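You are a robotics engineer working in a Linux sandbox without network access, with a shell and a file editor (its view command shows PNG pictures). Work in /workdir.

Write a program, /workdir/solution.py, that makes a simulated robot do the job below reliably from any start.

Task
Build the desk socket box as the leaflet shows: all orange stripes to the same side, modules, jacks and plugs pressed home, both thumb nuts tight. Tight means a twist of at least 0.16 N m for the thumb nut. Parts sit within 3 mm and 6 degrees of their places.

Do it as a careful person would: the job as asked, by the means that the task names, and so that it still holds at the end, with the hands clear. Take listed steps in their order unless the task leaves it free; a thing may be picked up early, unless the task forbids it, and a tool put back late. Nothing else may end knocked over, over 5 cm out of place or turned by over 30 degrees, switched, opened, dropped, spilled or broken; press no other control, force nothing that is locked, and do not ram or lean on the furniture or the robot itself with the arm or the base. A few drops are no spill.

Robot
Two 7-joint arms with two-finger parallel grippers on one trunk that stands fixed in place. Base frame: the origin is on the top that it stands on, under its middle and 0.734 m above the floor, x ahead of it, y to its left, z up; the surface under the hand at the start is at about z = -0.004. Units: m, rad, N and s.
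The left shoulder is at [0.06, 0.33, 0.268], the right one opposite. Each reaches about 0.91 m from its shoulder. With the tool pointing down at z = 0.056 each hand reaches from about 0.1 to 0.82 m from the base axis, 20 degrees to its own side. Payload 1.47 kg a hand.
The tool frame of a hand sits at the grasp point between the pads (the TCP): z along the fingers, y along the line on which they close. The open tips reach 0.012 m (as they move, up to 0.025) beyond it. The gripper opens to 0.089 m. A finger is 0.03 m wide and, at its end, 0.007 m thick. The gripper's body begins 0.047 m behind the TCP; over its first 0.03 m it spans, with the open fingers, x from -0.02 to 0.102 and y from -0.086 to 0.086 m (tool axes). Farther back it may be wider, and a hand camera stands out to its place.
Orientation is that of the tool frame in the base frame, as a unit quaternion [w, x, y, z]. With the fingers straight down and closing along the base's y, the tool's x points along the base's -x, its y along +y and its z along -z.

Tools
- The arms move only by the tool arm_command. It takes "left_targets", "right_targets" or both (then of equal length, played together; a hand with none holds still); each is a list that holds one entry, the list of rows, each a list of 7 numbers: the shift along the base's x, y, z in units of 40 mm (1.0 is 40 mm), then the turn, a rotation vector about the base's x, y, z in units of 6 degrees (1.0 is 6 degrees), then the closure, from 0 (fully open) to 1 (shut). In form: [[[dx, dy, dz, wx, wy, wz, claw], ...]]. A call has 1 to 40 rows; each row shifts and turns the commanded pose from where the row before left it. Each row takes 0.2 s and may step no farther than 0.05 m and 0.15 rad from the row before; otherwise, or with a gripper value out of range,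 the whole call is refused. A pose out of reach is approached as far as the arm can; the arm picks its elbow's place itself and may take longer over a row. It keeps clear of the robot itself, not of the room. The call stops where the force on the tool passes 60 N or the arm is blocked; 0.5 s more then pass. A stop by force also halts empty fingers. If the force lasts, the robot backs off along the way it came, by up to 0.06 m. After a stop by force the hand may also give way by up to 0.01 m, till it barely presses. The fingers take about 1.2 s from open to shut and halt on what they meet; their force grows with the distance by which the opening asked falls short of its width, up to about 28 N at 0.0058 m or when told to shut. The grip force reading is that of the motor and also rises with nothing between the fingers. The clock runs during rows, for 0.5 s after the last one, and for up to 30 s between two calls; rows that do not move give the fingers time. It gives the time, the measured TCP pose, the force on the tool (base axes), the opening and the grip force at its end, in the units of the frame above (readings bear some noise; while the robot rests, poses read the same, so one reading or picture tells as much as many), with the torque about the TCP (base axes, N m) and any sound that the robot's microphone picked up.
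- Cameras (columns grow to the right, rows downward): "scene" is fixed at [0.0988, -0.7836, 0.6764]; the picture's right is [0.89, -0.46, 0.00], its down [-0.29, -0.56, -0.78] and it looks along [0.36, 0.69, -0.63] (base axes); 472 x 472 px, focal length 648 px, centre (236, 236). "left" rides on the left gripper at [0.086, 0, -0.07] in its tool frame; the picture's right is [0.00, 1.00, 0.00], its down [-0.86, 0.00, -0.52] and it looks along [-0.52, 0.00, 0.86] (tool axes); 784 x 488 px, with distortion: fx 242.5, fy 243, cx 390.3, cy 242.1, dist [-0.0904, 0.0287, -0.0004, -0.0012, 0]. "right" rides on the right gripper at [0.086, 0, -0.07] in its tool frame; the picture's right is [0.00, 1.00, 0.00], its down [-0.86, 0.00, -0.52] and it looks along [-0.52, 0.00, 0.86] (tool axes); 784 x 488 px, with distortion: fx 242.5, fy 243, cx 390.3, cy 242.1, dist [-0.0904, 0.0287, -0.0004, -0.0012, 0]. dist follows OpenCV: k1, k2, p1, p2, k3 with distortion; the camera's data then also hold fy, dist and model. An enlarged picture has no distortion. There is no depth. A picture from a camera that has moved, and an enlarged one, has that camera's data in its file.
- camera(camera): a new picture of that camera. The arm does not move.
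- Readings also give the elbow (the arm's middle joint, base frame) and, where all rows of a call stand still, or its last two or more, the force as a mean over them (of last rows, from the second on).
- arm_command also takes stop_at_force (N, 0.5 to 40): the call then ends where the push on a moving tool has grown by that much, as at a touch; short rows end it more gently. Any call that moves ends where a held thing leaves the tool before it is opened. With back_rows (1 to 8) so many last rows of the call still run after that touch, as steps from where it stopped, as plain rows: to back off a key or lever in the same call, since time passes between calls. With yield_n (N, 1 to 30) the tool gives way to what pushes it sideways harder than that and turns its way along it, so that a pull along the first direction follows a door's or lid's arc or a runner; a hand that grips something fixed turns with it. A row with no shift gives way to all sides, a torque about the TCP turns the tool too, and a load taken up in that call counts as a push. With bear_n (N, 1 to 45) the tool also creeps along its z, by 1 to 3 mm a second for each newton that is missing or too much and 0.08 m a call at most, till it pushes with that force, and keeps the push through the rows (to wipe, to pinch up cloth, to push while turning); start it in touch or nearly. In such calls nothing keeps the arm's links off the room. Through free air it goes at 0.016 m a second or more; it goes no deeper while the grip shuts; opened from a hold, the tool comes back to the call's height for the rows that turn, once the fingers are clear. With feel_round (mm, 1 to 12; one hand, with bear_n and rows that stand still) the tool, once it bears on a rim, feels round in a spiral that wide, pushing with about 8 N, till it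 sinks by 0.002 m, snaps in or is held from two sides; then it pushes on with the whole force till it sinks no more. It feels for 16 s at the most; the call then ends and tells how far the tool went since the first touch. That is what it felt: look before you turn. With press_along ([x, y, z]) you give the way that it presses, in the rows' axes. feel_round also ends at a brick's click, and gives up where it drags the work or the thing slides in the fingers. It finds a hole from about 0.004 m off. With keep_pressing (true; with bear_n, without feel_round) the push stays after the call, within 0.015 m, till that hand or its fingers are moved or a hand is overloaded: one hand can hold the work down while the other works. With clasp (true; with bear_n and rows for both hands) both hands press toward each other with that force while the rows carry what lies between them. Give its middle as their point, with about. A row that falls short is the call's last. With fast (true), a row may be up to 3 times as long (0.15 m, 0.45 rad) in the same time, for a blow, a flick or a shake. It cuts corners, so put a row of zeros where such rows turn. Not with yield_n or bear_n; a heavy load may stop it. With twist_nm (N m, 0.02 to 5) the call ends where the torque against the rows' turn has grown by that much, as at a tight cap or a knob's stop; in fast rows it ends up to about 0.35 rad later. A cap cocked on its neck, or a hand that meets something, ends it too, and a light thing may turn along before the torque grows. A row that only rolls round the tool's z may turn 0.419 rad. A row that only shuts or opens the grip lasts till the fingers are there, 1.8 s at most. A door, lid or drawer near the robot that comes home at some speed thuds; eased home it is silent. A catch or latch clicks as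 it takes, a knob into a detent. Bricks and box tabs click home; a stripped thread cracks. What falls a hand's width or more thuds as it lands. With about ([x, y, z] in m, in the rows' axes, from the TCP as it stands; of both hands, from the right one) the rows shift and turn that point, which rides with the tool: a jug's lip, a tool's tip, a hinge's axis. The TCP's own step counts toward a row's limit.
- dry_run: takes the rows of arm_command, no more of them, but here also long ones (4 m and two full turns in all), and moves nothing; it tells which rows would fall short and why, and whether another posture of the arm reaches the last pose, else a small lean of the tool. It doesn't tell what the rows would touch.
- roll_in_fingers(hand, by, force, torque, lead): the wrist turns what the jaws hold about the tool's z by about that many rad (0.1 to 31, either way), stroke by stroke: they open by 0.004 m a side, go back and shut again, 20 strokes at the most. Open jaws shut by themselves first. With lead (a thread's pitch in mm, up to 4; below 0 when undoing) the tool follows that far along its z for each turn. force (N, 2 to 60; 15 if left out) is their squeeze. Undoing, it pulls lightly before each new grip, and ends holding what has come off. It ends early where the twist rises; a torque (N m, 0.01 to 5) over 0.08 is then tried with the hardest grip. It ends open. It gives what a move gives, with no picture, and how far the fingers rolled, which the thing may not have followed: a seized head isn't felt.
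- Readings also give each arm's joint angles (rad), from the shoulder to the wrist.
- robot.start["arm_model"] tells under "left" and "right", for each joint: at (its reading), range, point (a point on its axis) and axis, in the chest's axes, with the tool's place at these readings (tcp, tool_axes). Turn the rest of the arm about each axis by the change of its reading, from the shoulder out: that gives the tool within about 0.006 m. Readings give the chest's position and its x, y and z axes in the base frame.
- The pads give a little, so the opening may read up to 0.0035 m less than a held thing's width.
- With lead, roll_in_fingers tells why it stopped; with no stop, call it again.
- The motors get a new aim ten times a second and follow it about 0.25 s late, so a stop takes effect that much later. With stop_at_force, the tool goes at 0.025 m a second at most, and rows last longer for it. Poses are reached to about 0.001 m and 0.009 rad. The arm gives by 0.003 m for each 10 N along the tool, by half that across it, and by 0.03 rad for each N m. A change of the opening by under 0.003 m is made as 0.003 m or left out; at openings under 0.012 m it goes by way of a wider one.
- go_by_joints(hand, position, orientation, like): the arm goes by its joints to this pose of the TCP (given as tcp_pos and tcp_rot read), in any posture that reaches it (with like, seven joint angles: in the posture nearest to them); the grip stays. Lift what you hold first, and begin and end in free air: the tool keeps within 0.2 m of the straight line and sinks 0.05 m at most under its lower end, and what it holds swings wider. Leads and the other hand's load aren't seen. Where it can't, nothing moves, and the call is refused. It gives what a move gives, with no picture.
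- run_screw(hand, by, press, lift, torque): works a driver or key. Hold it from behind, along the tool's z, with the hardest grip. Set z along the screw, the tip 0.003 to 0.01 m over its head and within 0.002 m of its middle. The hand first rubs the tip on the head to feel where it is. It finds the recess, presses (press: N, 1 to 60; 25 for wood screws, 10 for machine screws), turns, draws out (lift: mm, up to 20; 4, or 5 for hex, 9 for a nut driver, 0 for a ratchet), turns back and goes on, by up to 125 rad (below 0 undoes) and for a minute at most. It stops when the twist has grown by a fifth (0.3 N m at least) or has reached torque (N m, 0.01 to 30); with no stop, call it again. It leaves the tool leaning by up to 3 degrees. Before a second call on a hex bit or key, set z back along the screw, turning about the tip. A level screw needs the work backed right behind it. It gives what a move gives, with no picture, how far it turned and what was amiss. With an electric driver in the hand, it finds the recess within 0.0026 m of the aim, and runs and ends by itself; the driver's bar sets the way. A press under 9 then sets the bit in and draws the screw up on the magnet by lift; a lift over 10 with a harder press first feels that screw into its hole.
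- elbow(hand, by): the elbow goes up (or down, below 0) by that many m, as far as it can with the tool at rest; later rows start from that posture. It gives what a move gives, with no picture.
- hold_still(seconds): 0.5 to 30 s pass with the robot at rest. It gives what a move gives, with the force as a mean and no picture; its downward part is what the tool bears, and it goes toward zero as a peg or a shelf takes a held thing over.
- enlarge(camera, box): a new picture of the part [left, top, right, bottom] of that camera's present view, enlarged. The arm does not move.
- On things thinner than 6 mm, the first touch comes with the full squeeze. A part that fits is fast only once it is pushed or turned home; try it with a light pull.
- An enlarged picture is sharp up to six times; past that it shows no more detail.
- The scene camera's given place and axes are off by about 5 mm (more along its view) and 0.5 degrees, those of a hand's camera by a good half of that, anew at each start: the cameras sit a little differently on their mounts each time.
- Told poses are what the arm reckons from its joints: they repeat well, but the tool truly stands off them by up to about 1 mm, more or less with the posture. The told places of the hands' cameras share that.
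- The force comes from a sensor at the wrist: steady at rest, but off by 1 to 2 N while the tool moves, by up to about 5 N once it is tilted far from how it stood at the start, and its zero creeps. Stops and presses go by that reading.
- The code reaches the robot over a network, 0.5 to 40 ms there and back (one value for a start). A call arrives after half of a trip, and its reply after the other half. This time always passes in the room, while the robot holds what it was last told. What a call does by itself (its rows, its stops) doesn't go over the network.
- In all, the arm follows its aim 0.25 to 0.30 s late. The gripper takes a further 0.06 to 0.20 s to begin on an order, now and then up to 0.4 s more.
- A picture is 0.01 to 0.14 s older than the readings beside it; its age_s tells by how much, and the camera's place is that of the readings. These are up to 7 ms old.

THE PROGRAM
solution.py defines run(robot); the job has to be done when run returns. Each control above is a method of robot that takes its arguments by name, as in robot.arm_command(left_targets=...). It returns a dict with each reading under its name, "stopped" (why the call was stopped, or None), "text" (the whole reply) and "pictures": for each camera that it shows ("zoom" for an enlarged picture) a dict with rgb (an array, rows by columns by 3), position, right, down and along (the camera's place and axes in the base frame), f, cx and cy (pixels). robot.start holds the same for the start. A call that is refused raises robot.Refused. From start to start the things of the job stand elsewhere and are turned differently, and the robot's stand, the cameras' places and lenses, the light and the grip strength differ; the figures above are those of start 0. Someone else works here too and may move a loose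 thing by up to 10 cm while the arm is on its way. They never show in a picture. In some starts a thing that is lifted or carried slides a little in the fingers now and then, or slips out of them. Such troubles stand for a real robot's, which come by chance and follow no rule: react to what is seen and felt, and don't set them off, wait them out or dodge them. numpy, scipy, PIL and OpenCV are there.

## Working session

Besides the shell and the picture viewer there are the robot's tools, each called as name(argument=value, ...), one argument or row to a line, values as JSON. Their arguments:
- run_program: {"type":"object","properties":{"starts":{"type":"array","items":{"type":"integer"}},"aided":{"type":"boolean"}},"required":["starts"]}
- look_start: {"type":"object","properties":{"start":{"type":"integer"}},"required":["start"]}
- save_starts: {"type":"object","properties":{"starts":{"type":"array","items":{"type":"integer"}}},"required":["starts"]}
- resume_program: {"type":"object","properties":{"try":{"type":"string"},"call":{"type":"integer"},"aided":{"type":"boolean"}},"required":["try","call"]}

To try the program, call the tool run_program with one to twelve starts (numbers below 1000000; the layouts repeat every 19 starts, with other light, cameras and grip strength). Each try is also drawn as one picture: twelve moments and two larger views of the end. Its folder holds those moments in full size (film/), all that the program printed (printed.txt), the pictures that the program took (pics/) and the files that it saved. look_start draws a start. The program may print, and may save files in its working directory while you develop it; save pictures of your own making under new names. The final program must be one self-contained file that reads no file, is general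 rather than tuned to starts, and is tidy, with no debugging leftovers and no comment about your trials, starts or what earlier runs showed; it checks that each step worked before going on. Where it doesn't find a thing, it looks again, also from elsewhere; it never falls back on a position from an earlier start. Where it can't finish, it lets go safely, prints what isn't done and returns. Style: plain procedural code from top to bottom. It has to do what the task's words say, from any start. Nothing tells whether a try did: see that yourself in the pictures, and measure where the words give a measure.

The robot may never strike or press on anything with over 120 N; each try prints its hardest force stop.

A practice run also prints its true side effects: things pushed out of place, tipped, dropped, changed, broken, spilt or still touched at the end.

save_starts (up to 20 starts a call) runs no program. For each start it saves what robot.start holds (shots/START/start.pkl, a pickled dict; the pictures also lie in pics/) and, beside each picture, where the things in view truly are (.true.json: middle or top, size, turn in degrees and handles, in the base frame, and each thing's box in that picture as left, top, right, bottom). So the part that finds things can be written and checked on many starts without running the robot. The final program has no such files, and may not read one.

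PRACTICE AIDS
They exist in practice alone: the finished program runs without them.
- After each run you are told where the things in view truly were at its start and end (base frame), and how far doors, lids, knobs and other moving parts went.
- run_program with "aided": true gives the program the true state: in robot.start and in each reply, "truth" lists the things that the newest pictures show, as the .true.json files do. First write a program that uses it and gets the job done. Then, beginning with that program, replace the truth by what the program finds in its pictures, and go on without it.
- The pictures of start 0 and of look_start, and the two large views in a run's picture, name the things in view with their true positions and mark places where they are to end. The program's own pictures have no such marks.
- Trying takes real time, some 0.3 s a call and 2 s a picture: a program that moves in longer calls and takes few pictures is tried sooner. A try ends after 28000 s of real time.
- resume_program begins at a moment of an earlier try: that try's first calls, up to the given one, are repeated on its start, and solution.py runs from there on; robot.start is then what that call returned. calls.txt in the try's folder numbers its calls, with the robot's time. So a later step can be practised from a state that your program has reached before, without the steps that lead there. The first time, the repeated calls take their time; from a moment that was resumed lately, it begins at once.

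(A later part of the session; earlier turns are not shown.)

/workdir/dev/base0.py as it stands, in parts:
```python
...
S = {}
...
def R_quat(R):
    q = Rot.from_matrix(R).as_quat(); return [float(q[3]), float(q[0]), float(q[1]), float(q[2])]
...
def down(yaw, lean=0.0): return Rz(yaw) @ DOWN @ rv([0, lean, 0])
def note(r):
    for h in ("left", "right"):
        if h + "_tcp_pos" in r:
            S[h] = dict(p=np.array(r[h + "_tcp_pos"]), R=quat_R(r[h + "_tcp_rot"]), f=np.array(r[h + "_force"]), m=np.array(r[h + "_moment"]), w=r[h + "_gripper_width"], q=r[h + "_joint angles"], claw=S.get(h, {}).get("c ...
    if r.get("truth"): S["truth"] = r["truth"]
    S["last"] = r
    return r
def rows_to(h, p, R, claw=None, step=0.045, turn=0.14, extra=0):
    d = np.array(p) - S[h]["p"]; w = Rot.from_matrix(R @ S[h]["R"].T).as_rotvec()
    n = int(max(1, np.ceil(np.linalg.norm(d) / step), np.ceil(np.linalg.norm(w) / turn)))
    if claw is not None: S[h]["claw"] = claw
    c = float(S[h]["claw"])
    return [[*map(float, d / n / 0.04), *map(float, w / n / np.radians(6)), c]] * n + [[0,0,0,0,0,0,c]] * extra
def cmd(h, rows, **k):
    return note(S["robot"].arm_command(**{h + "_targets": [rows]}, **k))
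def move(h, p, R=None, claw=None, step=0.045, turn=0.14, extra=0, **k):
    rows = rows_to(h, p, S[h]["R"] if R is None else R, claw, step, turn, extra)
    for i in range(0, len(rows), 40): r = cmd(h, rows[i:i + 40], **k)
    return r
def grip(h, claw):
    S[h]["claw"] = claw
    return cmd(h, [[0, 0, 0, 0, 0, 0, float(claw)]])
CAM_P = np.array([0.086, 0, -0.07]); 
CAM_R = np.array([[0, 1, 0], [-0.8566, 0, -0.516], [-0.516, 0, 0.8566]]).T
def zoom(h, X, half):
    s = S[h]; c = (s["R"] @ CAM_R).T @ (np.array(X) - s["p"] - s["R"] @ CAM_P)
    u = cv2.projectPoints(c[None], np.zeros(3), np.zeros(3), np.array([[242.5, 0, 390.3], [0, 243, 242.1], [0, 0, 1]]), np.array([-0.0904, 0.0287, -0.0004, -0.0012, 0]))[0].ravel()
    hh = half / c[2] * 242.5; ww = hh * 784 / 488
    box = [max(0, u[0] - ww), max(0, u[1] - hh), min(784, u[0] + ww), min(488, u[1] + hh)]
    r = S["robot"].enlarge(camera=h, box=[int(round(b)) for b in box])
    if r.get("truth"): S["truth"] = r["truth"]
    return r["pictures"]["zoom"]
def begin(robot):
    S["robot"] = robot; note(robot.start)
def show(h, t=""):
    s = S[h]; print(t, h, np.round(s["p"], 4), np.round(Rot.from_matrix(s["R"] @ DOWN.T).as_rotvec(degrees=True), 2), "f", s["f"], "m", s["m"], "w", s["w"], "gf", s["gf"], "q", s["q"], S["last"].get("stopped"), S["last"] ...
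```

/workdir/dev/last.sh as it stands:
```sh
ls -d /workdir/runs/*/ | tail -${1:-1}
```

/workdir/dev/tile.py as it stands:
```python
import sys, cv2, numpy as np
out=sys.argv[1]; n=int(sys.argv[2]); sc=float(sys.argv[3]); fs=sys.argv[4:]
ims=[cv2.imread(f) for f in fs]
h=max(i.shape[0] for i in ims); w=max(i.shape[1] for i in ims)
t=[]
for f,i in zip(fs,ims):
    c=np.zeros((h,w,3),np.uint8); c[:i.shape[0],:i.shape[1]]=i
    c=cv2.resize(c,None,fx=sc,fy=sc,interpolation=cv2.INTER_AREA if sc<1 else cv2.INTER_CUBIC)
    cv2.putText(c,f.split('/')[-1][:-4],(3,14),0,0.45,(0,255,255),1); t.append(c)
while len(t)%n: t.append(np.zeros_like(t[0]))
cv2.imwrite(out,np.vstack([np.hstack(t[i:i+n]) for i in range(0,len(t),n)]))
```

View /workdir/v/a.png

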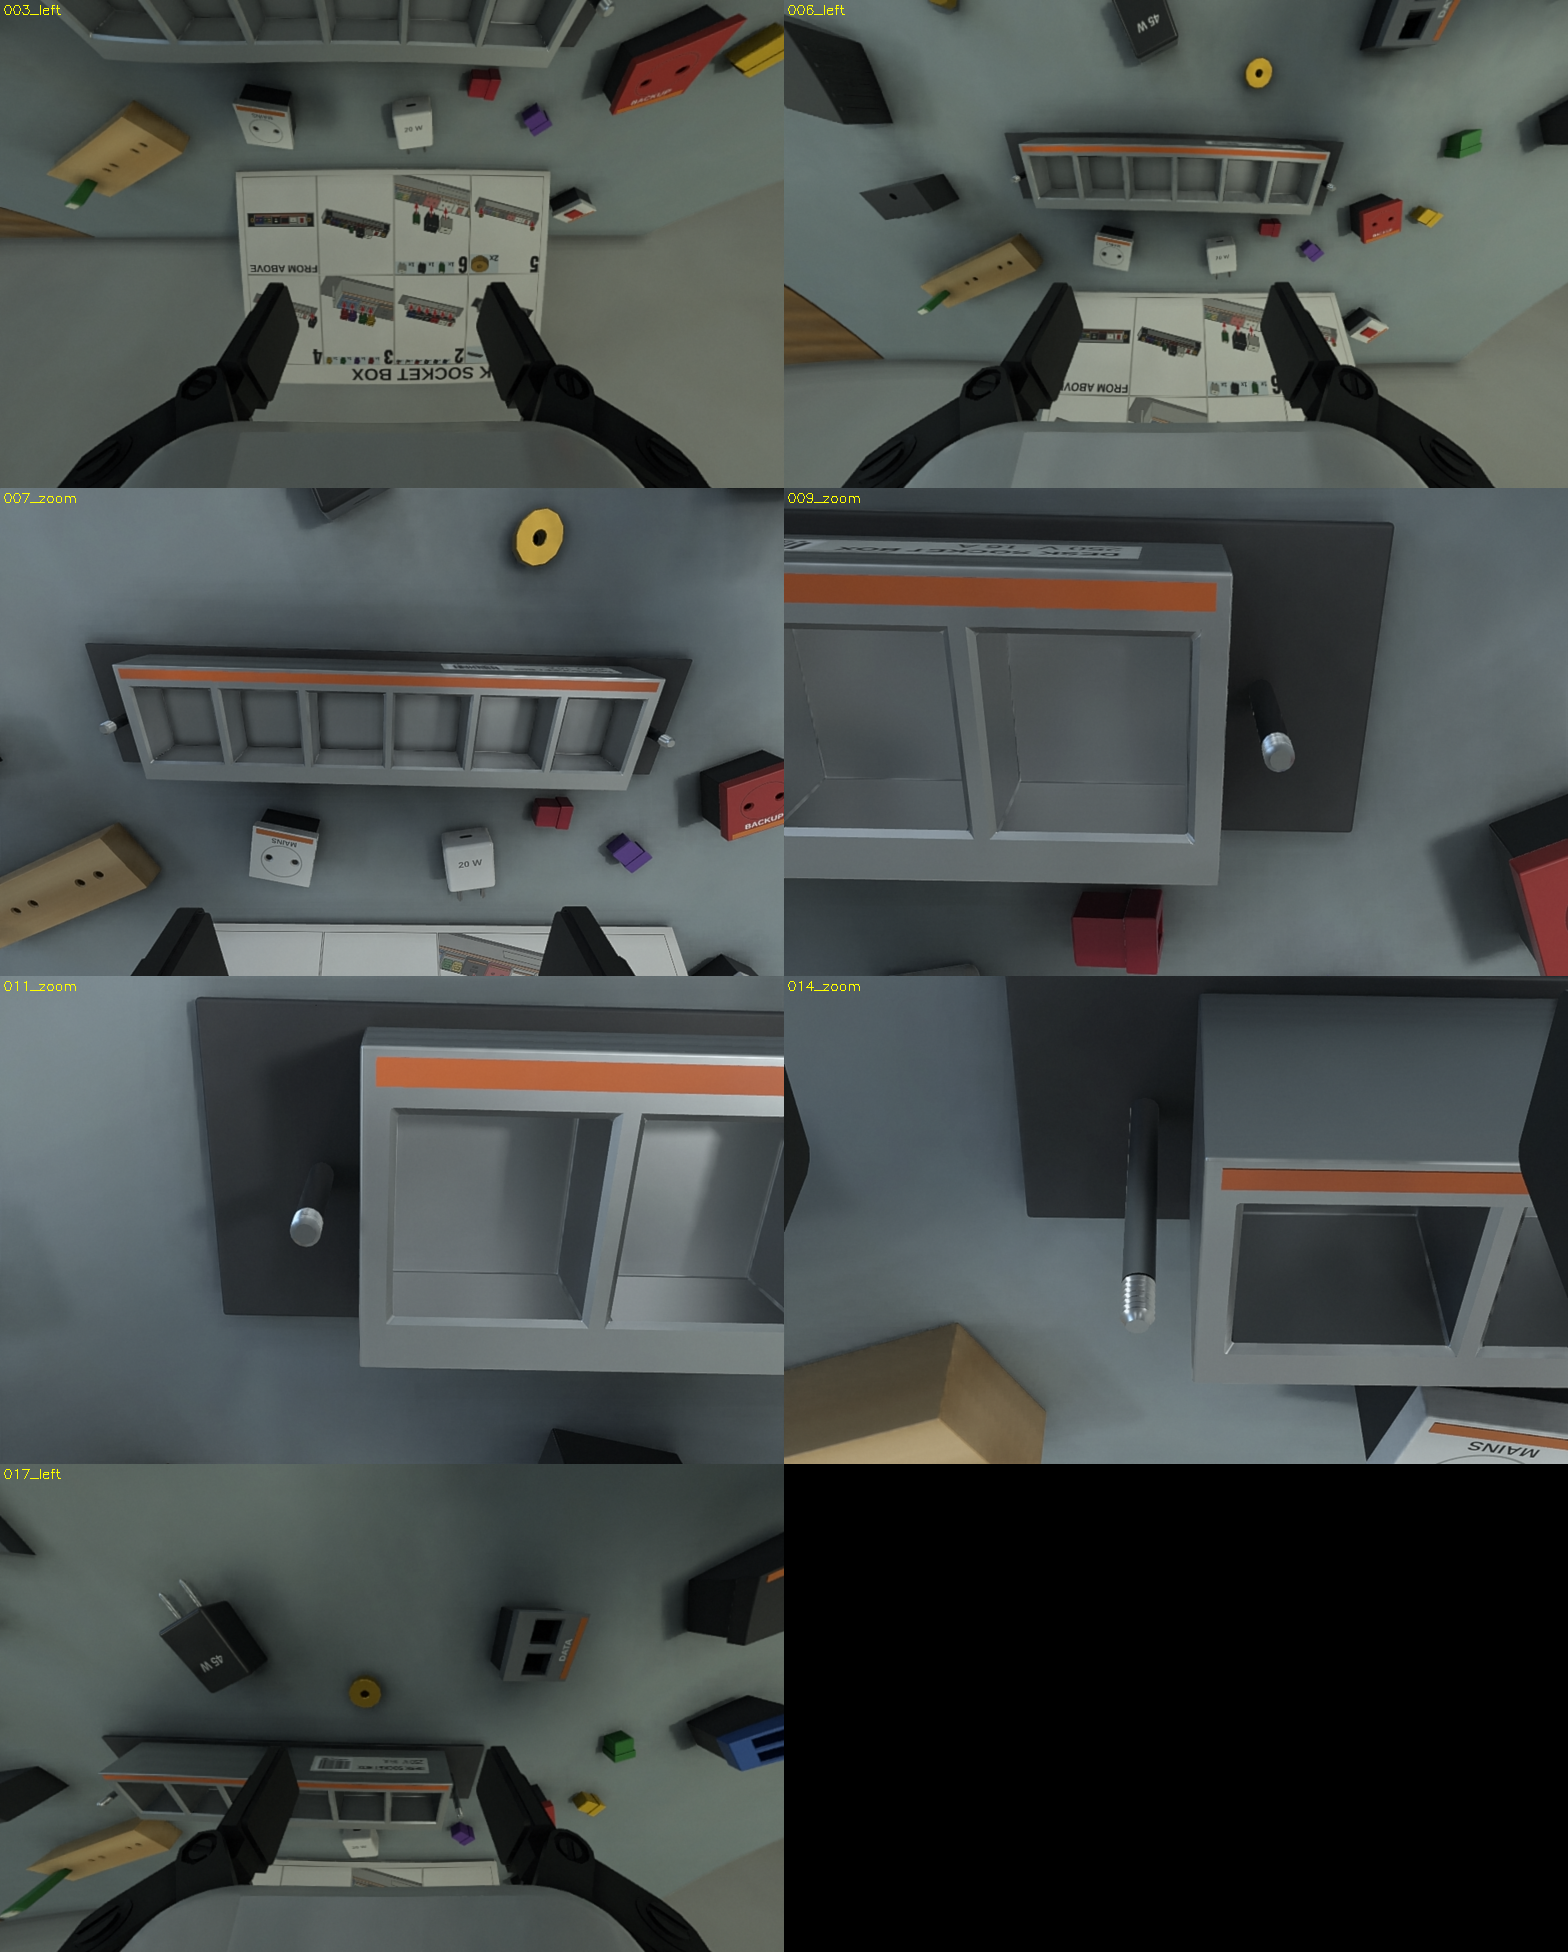

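```bash
cd /workdir; cat dev/base0.py - > solution.py <<'E'
def run(robot):
    begin(robot)
    move("right", [0.35, -0.55, 0.3])
    h = "left"
    move(h, [0.38, -0.1, 0.2], down(0, -0.6))
    for b in ([243,195,319,243],[318,195,394,243],[394,175,484,238],[320,278,400,328],[392,288,468,335]):
        robot.enlarge(camera=h, box=b)
    move(h, [0.44, -0.06, 0.07], down(-1.57, -0.5))
    zoom(h, [0.399, -0.016, 0.0], 0.02)
E
```

```text
(no output)
```

run_program(
  starts=[2],
)

```text
start 2: the program ran to its end; ended at 8 s after 9 calls; force stops 0; side effects: none; picture: runs/007_start2/film.png
truly, at the start (base frame, m): socket housing middle [0.328, -0.137, 0.018], turned -91.0 degrees; end cap middle [0.352, -0.448, 0.011], turned 10.0 degrees; end cap middle [0.238, -0.452, 0.011], turned 74.0 degrees; switch module middle [0.582, 0.188, 0.009], turned 153.0 degrees; socket module middle [0.425, -0.214, 0.007], turned -104.0 degrees; socket module middle [0.38, 0.114, 0.007], turned 114.0 degrees; charging module middle [0.159, 0.193, 0.007], turned -56.0 degrees; data module middle [0.192, 0.06, 0.007], turned -180.0 degrees; phone module middle [0.271, 0.273, 0.007], turned -134.0 degrees; network jack middle [0.38, 0.191, 0.0], turned -111.0 degrees; network jack middle [0.294, 0.183, 0.0], turned -156.0 degrees; network jack middle [0.434, 0.05, 0.0], turned -127.0 degrees; network jack middle [0.399, -0.016, 0.0], turned -90.0 degrees; tablet charger middle [0.448, -0.073, 0.004], turned -80.0 degrees; power adaptor middle [0.187, -0.164, 0.006], turned 113.0 degrees; stick light middle [0.503, -0.487, 0.03], turned -66.0 degrees
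truly, at the end (base frame, m): socket housing middle [0.328, -0.137, 0.018], turned -91.0 degrees; end cap middle [0.352, -0.448, 0.011], turned 10.0 degrees; end cap middle [0.238, -0.452, 0.011], turned 74.0 degrees; switch module middle [0.582, 0.188, 0.009], turned 153.0 degrees; socket module middle [0.425, -0.214, 0.007], turned -104.0 degrees; socket module middle [0.38, 0.114, 0.007], turned 114.0 degrees; charging module middle [0.159, 0.193, 0.007], turned -56.0 degrees; data module middle [0.192, 0.06, 0.007], turned -180.0 degrees; phone module middle [0.271, 0.273, 0.007], turned -134.0 degrees; network jack middle [0.38, 0.191, 0.0], turned -111.0 degrees; network jack middle [0.294, 0.183, 0.0], turned -156.0 degrees; network jack middle [0.434, 0.05, 0.0], turned -127.0 degrees; network jack middle [0.399, -0.016, 0.0], turned -90.0 degrees; tablet charger middle [0.448, -0.073, 0.004], turned -80.0 degrees; power adaptor middle [0.187, -0.164, 0.006], turned 113.0 degrees; stick light middle [0.503, -0.487, 0.03], turned -66.0 degrees
```

```bash
cd /workdir; R=$(bash dev/last.sh); python3 - $R <<'E'
import sys,glob,cv2,numpy as np
fs=sorted(glob.glob(sys.argv[1]+'/pics/*zoom.png'))
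ims=[cv2.imread(f)[::-1,::-1] for f in fs]
ims=[np.clip(i.astype(float)*1.5,0,255).astype(np.uint8) for i in ims]
cv2.imwrite('v/a.png',np.vstack([np.hstack(ims[i:i+2]) for i in (0,2,4)]))
E
```

```text
(no output)
```

View /workdir/v/a.png

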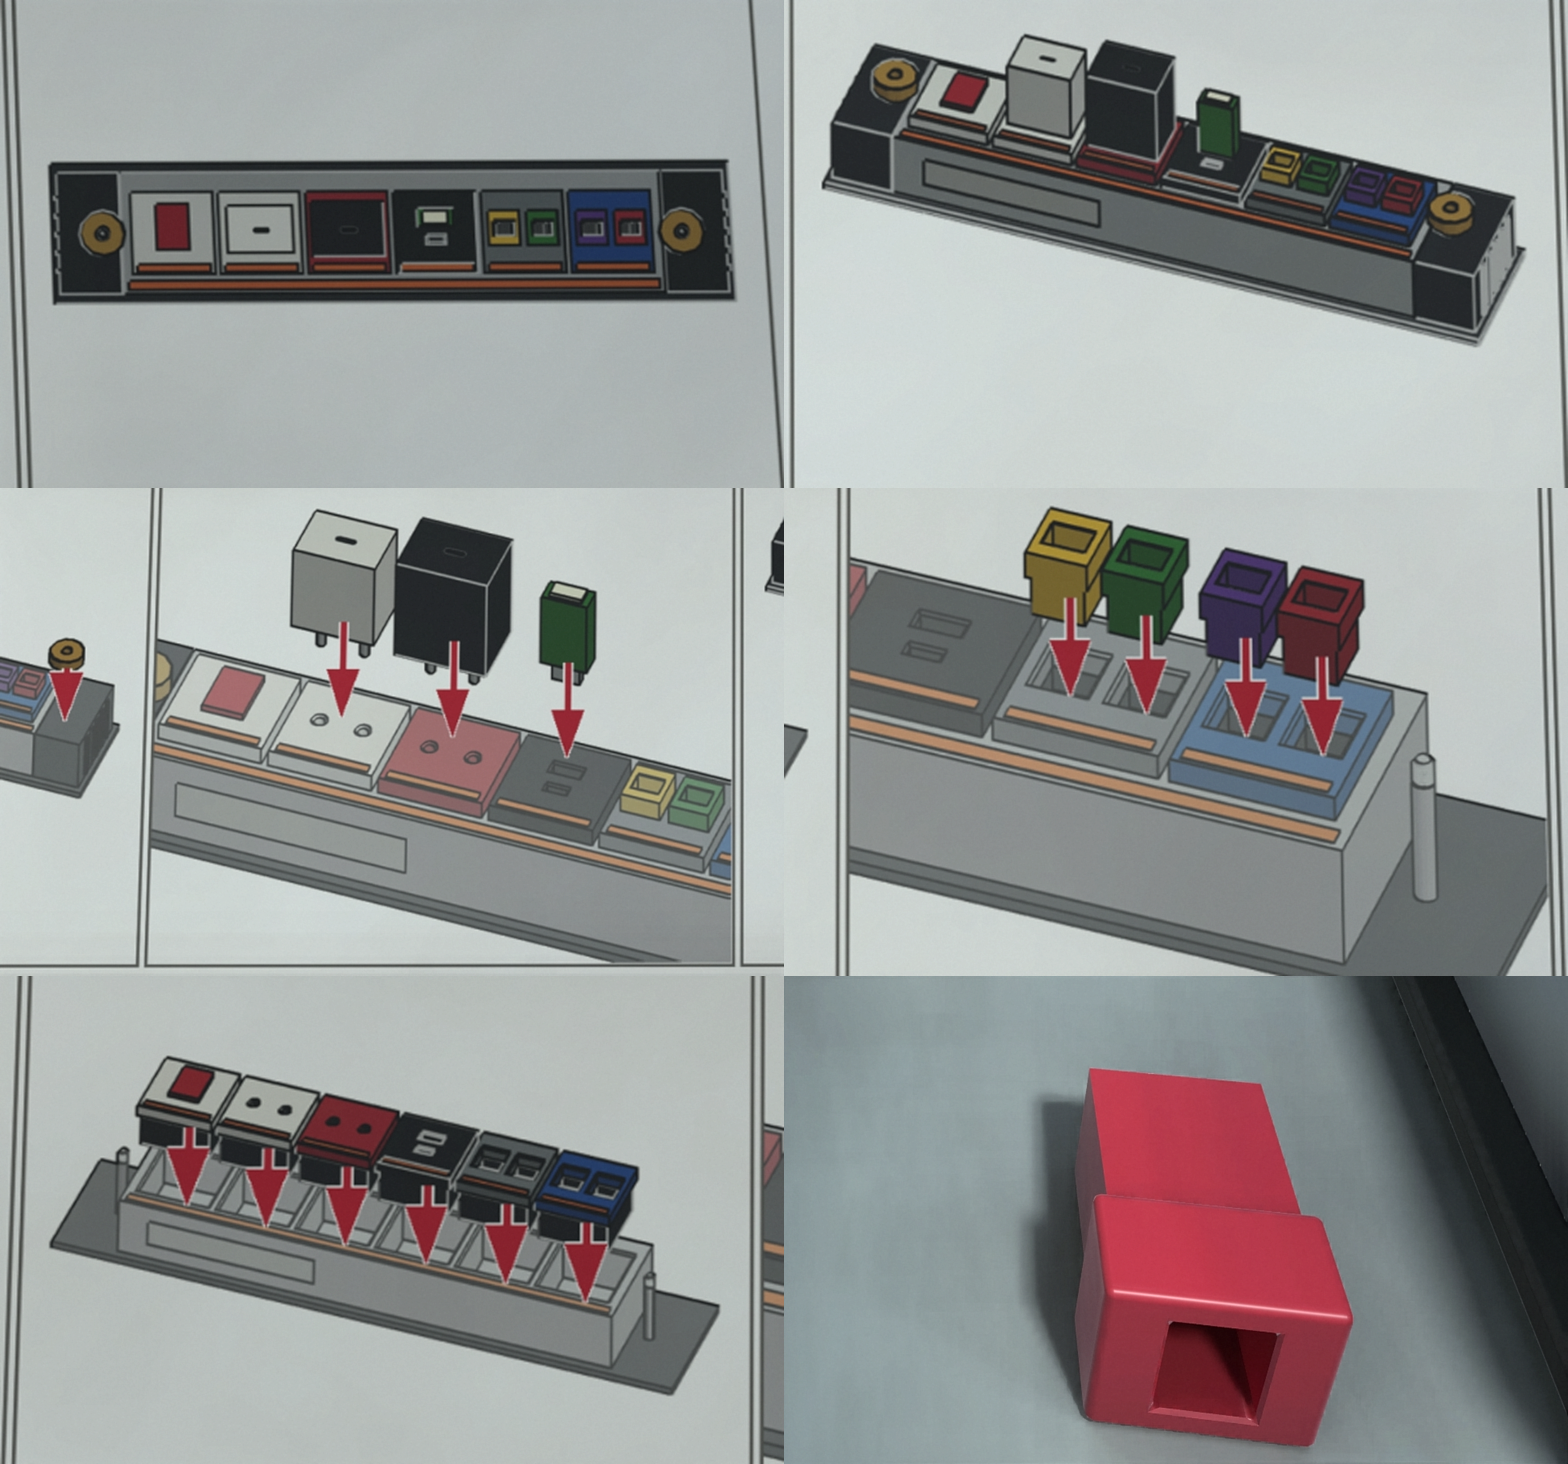

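```bash
cd /workdir; cat dev/base0.py - > solution.py <<'E'
import time, os
def run(robot):
    begin(robot)
    print(os.getcwd(), os.cpu_count(), os.uname()[1])
    # left gripper at (0.3,0.1,0.2); right camera looks along +y horizontally
    t=time.time()
    move("left", [0.3, 0.2, 0.22], down(0), extra=2); show("left")
    Rr = down(np.pi/2, -np.radians(59))
    Rr = down(-np.pi/2, np.radians(90+31))
    Rr = down(np.pi/2, -np.radians(59))
    print(Rr @ CAM_R)
    p = np.array([0.3, -0.15, 0.27]) - Rr @ CAM_P
    r = robot.dry_run(right_targets=[rows_to("right", p, Rr)]); print(r)
    r = note(robot.go_by_joints(hand="right", position=list(map(float,p)), orientation=R_quat(Rr))); show("right"); print(r["text"][:300])
    for i in range(3):
        note(robot.hold_still(seconds=0.5)); show("right")
    print("t", time.time()-t); t=time.time()
    zoom("right", [0.3,0.2,0.36], 0.2)
    print("t", time.time()-t); t=time.time()
    zoom("right", [0.27,0.2,0.28], 0.1)
    move("left", [0.3, 0.2, 0.22], down(np.pi/2), extra=2); show("left")
    zoom("right", [0.3,0.2,0.36], 0.2)
    for c in (0, 0.5, 0.78, 1):
        grip("left", c); show("left")
        zoom("right", [0.3,0.2,0.25], 0.065)
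E
```

```text
(no output)
```

run_program(
  starts=[2],
)

```text
start 2: the program ran to its end; ended at 18 s after 18 calls; force stops 0; side effects: none; picture: runs/008_start2/film.png
truly, at the start (base frame, m): socket housing middle [0.328, -0.137, 0.018], turned -91.0 degrees; end cap middle [0.352, -0.448, 0.011], turned 10.0 degrees; end cap middle [0.238, -0.452, 0.011], turned 74.0 degrees; switch module middle [0.582, 0.188, 0.009], turned 153.0 degrees; socket module middle [0.425, -0.214, 0.007], turned -104.0 degrees; socket module middle [0.38, 0.114, 0.007], turned 114.0 degrees; charging module middle [0.159, 0.193, 0.007], turned -56.0 degrees; data module middle [0.192, 0.06, 0.007], turned -180.0 degrees; phone module middle [0.271, 0.273, 0.007], turned -134.0 degrees; network jack middle [0.38, 0.191, 0.0], turned -111.0 degrees; network jack middle [0.294, 0.183, 0.0], turned -156.0 degrees; network jack middle [0.434, 0.05, 0.0], turned -127.0 degrees; network jack middle [0.399, -0.016, 0.0], turned -90.0 degrees; tablet charger middle [0.448, -0.073, 0.004], turned -80.0 degrees; power adaptor middle [0.187, -0.164, 0.006], turned 113.0 degrees; stick light middle [0.503, -0.487, 0.03], turned -66.0 degrees
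truly, at the end (base frame, m): socket housing middle [0.328, -0.137, 0.018], turned -91.0 degrees; end cap middle [0.352, -0.448, 0.011], turned 10.0 degrees; end cap middle [0.238, -0.452, 0.011], turned 74.0 degrees; switch module middle [0.582, 0.188, 0.009], turned 153.0 degrees; socket module middle [0.425, -0.214, 0.007], turned -104.0 degrees; socket module middle [0.38, 0.114, 0.007], turned 114.0 degrees; charging module middle [0.159, 0.193, 0.007], turned -56.0 degrees; data module middle [0.192, 0.06, 0.007], turned -180.0 degrees; phone module middle [0.271, 0.273, 0.007], turned -134.0 degrees; network jack middle [0.38, 0.191, 0.0], turned -111.0 degrees; network jack middle [0.294, 0.183, 0.0], turned -156.0 degrees; network jack middle [0.434, 0.05, 0.0], turned -127.0 degrees; network jack middle [0.399, -0.016, 0.0], turned -90.0 degrees; tablet charger middle [0.448, -0.073, 0.004], turned -80.0 degrees; power adaptor middle [0.187, -0.164, 0.006], turned 113.0 degrees; stick light middle [0.503, -0.487, 0.03], turned -66.0 degrees
.1 q [0.564, -0.703, -0.056, 2.663, -0.038, 1.182, -2.606] None 2.0
[[-1.00000000e+00 -2.47959918e-19  2.22046638e-16]
 [ 2.22044605e-16 -1.11671219e-03  1.00000916e+00]
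 [ 0.00000000e+00  1.00000916e+00  1.11671219e-03]]
{'stopped': None, 'text': 'right hand would fall short: row 13 (row 13: joint 2, 7 at its end (1 is at the shoulder); short by 0.018 m and 0.14 rad; another posture of the arm reaches the last pose)', 'right hand would fall short': 'row 13 (row 13: joint 2, 7 at its end (1 is at the shoulder); short by 0.018 m and 0.14 rad; another posture of the arm reaches the last pose)', 'pictures': {}}
 right [ 0.2995 -0.046   0.307 ] [ 46.01 -46.01  80.95] f [-0.1 -0.8 -0.6] m [ 0.16 -0.02 -0.02] w 0.0888 gf 0.1 q [0.283, -0.754, 0.124, 2.742, 1.251, 1.082, 1.353] None 6.8
time: 6.8
left_tcp_pos: [0.2995, 0.1991, 0.2198]
left_tcp_rot: [0.0, 0.0, 1.0, 0.0]
left_force: [-0.3, 0.0, -0.3]
left_moment: [0.01, -0.05, 0.0]
left_gripper_width: 0.0888
left_grip_force: 0.0
left_joint angles: [0.564, -0.703, -0.056, 2.663, -0.04, 1.182, -2.606]
left_elbow: [-0.0649, 0.4119, 0.52
 right [ 0.2997 -0.0461  0.3079] [ 45.93 -46.07  81.04] f [-0.2 -0.7 -0.8] m [ 0.17 -0.02 -0.04] w 0.0888 gf 0.0 q [0.283, -0.754, 0.124, 2.74, 1.25, 1.082, 1.351] None 7.9
 right [ 0.2997 -0.0461  0.3079] [ 45.93 -46.07  81.04] f [-0.1 -0.8 -0.6] m [ 0.15 -0.01 -0.03] w 0.0888 gf 0.1 q [0.283, -0.754, 0.124, 2.74, 1.25, 1.082, 1.351] None 8.9
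 right [ 0.2997 -0.0461  0.3079] [ 45.91 -46.04  81.14] f [-0.2 -0.7 -0.8] m [ 0.16 -0.02 -0.04] w 0.0888 gf 0.1 q [0.283, -0.754, 0.124, 2.74, 1.25, 1.082, 1.351] None 9.9
t 5.935088157653809
t 0.6740403175354004
 left [0.3    0.2013 0.2204] [ 0.   -0.13 90.  ] f [-0.3 -0.3  0.1] m [ 0.03 -0.04  0.  ] w 0.0888 gf 0.1 q [0.197, -0.731, 0.253, 2.662, 0.178, 1.199, -1.248] None 13.3
 left [0.3    0.2013 0.2203] [ 0.   -0.13 90.  ] f [-0.2  0.   0. ] m [ 0.   -0.02  0.  ] w 0.0888 gf 0.0 q [0.199, -0.731, 0.253, 2.662, 0.178, 1.199, -1.248] None 14.0
 left [0.3    0.2013 0.2203] [ 0.   -0.13 90.  ] f [-0.2  0.1  0. ] m [-0.02 -0.03  0.  ] w 0.0445 gf 0.1 q [0.199, -0.731, 0.253, 2.662, 0.178, 1.199, -1.248] None 15.4
 left [0.3    0.2013 0.2202] [ 0.   -0.13 90.  ] f [-0.2 -0.1  0.1] m [ 0.01 -0.02  0.  ] w 0.0192 gf 0.1 q [0.199, -0.731, 0.253, 2.662, 0.178, 1.199, -1.248] None 16.5
 left [0.3    0.2013 0.2202] [ 0.   -0.13 90.  ] f [-0.2  0.   0. ] m [-0.01 -0.02  0.  ] w 0.0 gf 20.2 q [0.199, -0.731, 0.253, 2.662, 0.178, 1.199, -1.248] None 17.9
```

```bash
cd /workdir; R=$(bash dev/last.sh); cat $R/printed.txt | cut -c1-400; python3 dev/tile.py v/a.png 2 1 $(ls $R/pics/*.png | grep -v 000_)
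```

```text
/workdir/runs/008_start2 2 vm
 left [0.2994 0.1992 0.2197] [0. 0. 0.] f [ 0.  -0.1 -0.3] m [0.03 0.   0.  ] w 0.0888 gf 0.1 q [0.564, -0.703, -0.056, 2.663, -0.038, 1.182, -2.606] None 2.0
[[-1.00000000e+00 -2.47959918e-19  2.22046638e-16]
 [ 2.22044605e-16 -1.11671219e-03  1.00000916e+00]
 [ 0.00000000e+00  1.00000916e+00  1.11671219e-03]]
{'stopped': None, 'text': 'right hand would fall short: row 13 (row 13: joint 2, 7 at its end (1 is at the shoulder); short by 0.018 m and 0.14 rad; another posture of the arm reaches the last pose)', 'right hand would fall short': 'row 13 (row 13: joint 2, 7 at its end (1 is at the shoulder); short by 0.018 m and 0.14 rad; another posture of the arm reaches the last pose)', 'pictures': {}}
 right [ 0.2995 -0.046   0.307 ] [ 46.01 -46.01  80.95] f [-0.1 -0.8 -0.6] m [ 0.16 -0.02 -0.02] w 0.0888 gf 0.1 q [0.283, -0.754, 0.124, 2.742, 1.251, 1.082, 1.353] None 6.8
time: 6.8
left_tcp_pos: [0.2995, 0.1991, 0.2198]
left_tcp_rot: [0.0, 0.0, 1.0, 0.0]
left_force: [-0.3, 0.0, -0.3]
left_moment: [0.01, -0.05, 0.0]
left_gripper_width: 0.0888
left_grip_force: 0.0
left_joint angles: [0.564, -0.703, -0.056, 2.663, -0.04, 1.182, -2.606]
left_elbow: [-0.0649, 0.4119, 0.52
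 right [ 0.2997 -0.0461  0.3079] [ 45.93 -46.07  81.04] f [-0.2 -0.7 -0.8] m [ 0.17 -0.02 -0.04] w 0.0888 gf 0.0 q [0.283, -0.754, 0.124, 2.74, 1.25, 1.082, 1.351] None 7.9
 right [ 0.2997 -0.0461  0.3079] [ 45.93 -46.07  81.04] f [-0.1 -0.8 -0.6] m [ 0.15 -0.01 -0.03] w 0.0888 gf 0.1 q [0.283, -0.754, 0.124, 2.74, 1.25, 1.082, 1.351] None 8.9
 right [ 0.2997 -0.0461  0.3079] [ 45.91 -46.04  81.14] f [-0.2 -0.7 -0.8] m [ 0.16 -0.02 -0.04] w 0.0888 gf 0.1 q [0.283, -0.754, 0.124, 2.74, 1.25, 1.082, 1.351] None 9.9
t 5.935088157653809
t 0.6740403175354004
 left [0.3    0.2013 0.2204] [ 0.   -0.13 90.  ] f [-0.3 -0.3  0.1] m [ 0.03 -0.04  0.  ] w 0.0888 gf 0.1 q [0.197, -0.731, 0.253, 2.662, 0.178, 1.199, -1.248] None 13.3
 left [0.3    0.2013 0.2203] [ 0.   -0.13 90.  ] f [-0.2  0.   0. ] m [ 0.   -0.02  0.  ] w 0.0888 gf 0.0 q [0.199, -0.731, 0.253, 2.662, 0.178, 1.199, -1.248] None 14.0
 left [0.3    0.2013 0.2203] [ 0.   -0.13 90.  ] f [-0.2  0.1  0. ] m [-0.02 -0.03  0.  ] w 0.0445 gf 0.1 q [0.199, -0.731, 0.253, 2.662, 0.178, 1.199, -1.248] None 15.4
 left [0.3    0.2013 0.2202] [ 0.   -0.13 90.  ] f [-0.2 -0.1  0.1] m [ 0.01 -0.02  0.  ] w 0.0192 gf 0.1 q [0.199, -0.731, 0.253, 2.662, 0.178, 1.199, -1.248] None 16.5
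 left [0.3    0.2013 0.2202] [ 0.   -0.13 90.  ] f [-0.2  0.   0. ] m [-0.01 -0.02  0.  ] w 0.0 gf 20.2 q [0.199, -0.731, 0.253, 2.662, 0.178, 1.199, -1.248] None 17.9
```

View /workdir/v/a.png

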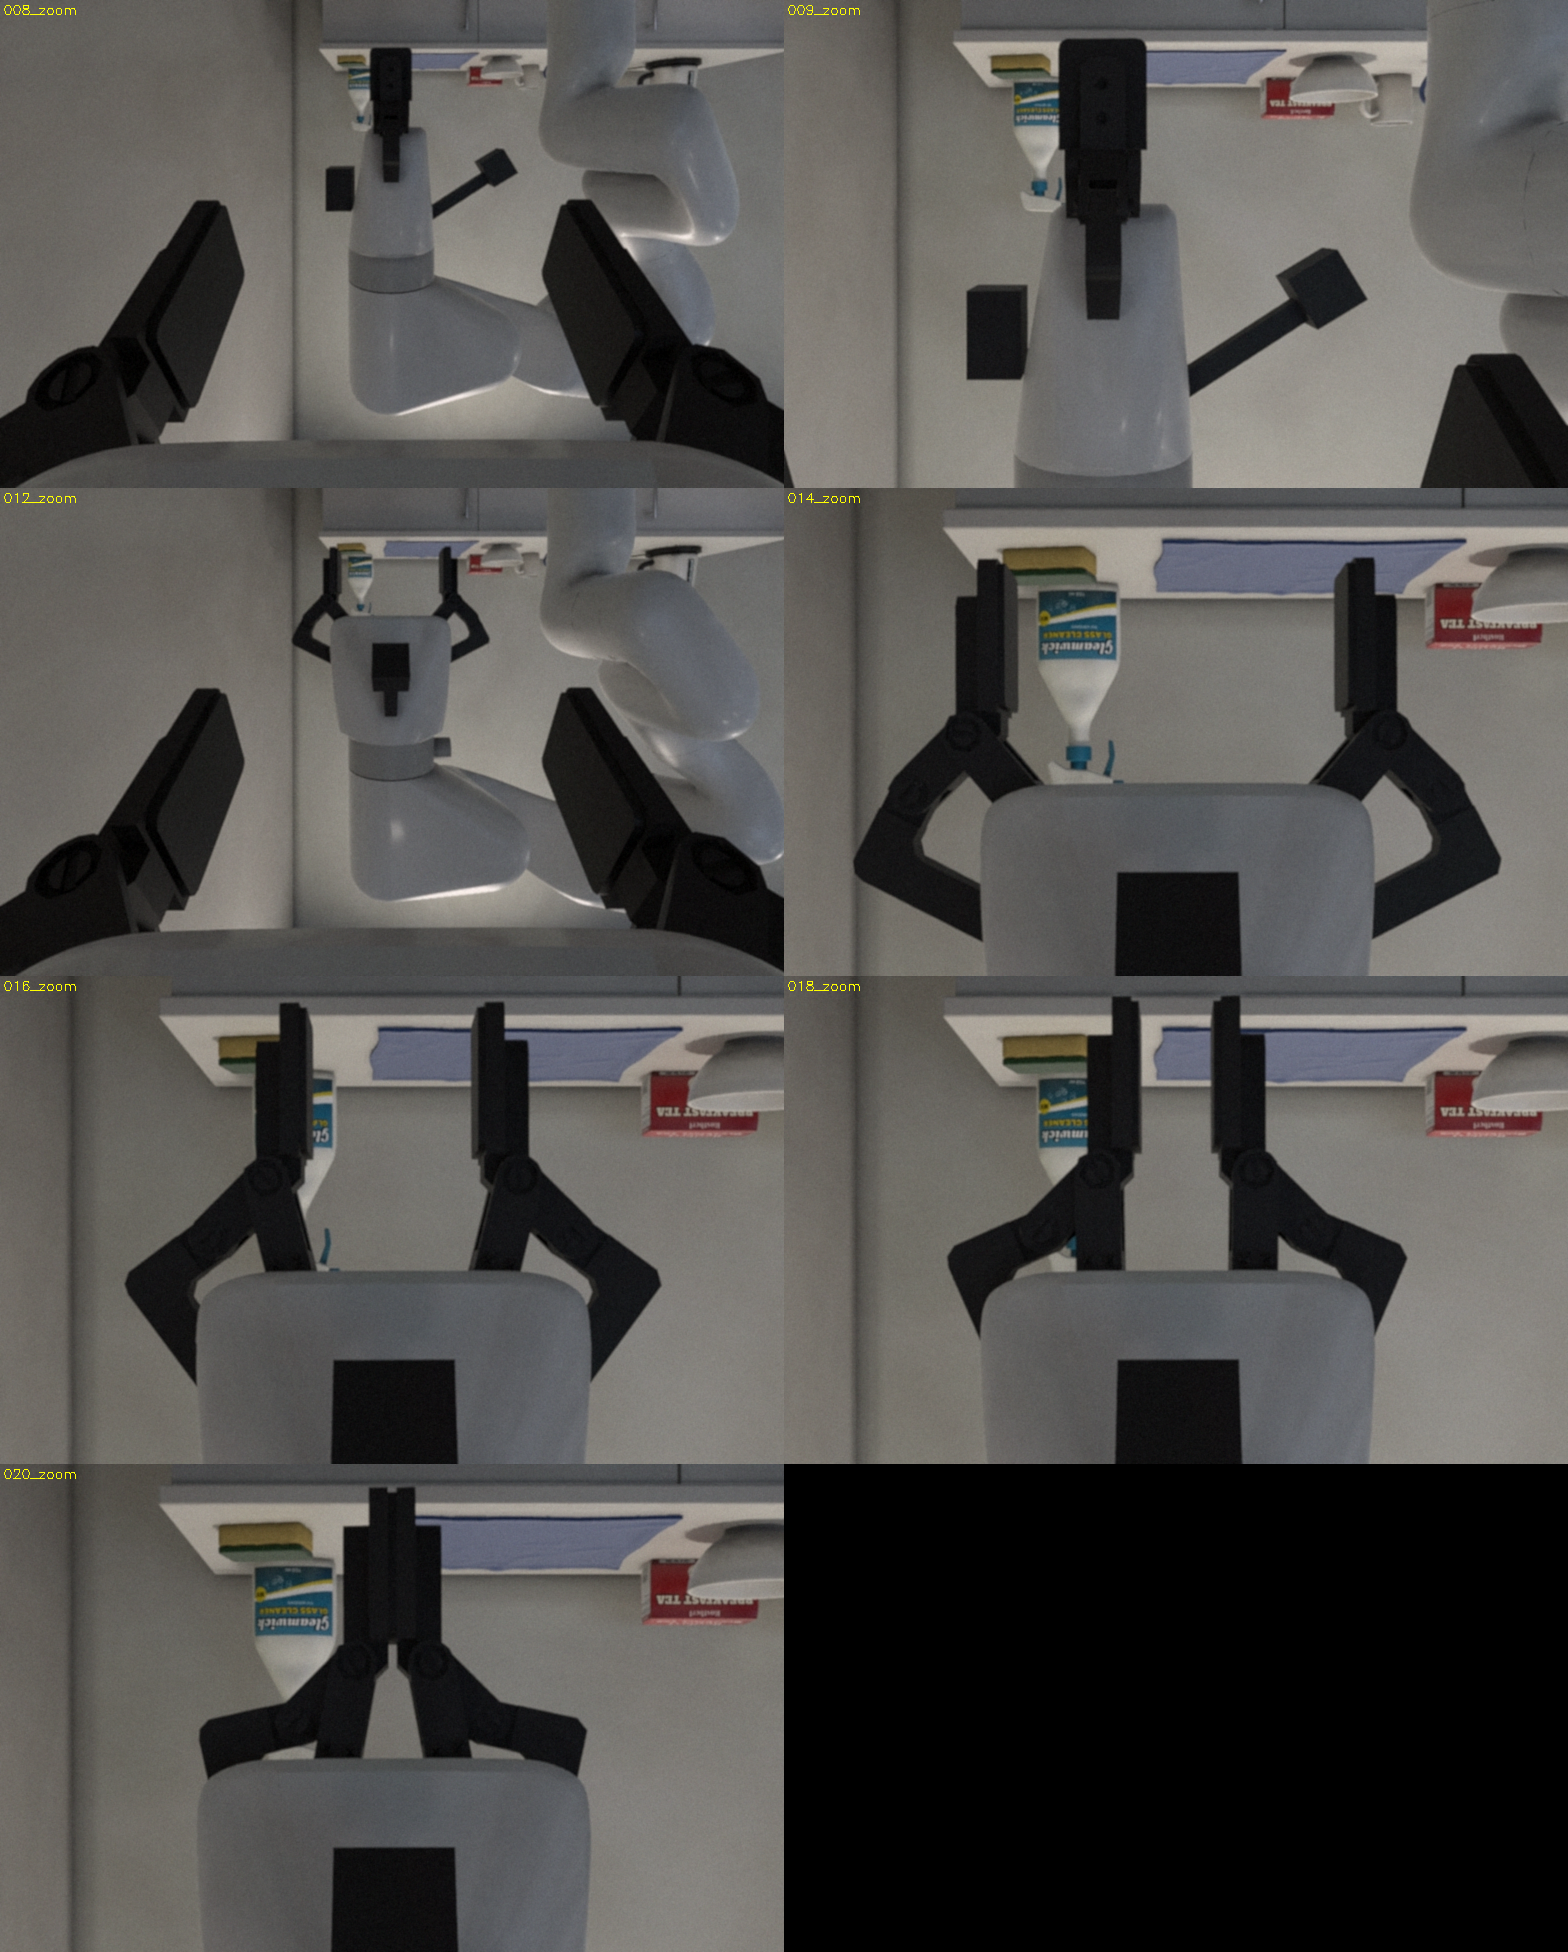

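```bash
cd /workdir; cat dev/base0.py - > solution.py <<'E'
import time, os
def run(robot):
    begin(robot)
    t=time.time(); print("start", t % 10000)
    h="left"
    move(h, [0.3, 0.2, 0.15], down(1.5), extra=2)
    p0=S[h]["p"].copy(); R0=S[h]["R"]
    def pr(n): print(n, np.round((S[h]["p"]-p0)*1000,1), np.round(Rot.from_matrix(S[h]["R"]@R0.T).as_rotvec(degrees=True),2), S["last"]["time"])
    def st(d, w=(0,0,0), n=1, e=0): cmd(h, [[d[0]/40,d[1]/40,d[2]/40,w[0]/6,w[1]/6,w[2]/6,0]]*n+[[0]*7]*e); pr(str((d,w,n,e)))
    for i in range(2): st((0,0,0))
    for i in range(5): st((0.3,0,0))
    for i in range(5): st((-0.3,0,0))
    for i in range(3): st((0,0.5,0))
    for i in range(3): st((0,-0.5,0))
    for i in range(3): st((0,0,0),(0,0.2,0))
    for i in range(3): st((0,0,0),(0,-0.2,0))
    for i in range(2):
        st((0,0,-30)); st((0,0,0)); st((0,0,30)); st((0,0,0))
    st((40,0,0),n=3); st((0,0,0)); st((-40,0,0),n=3,e=2); st((0,0,0))
    print("t", time.time()-t)
E
```

```text
(no output)
```

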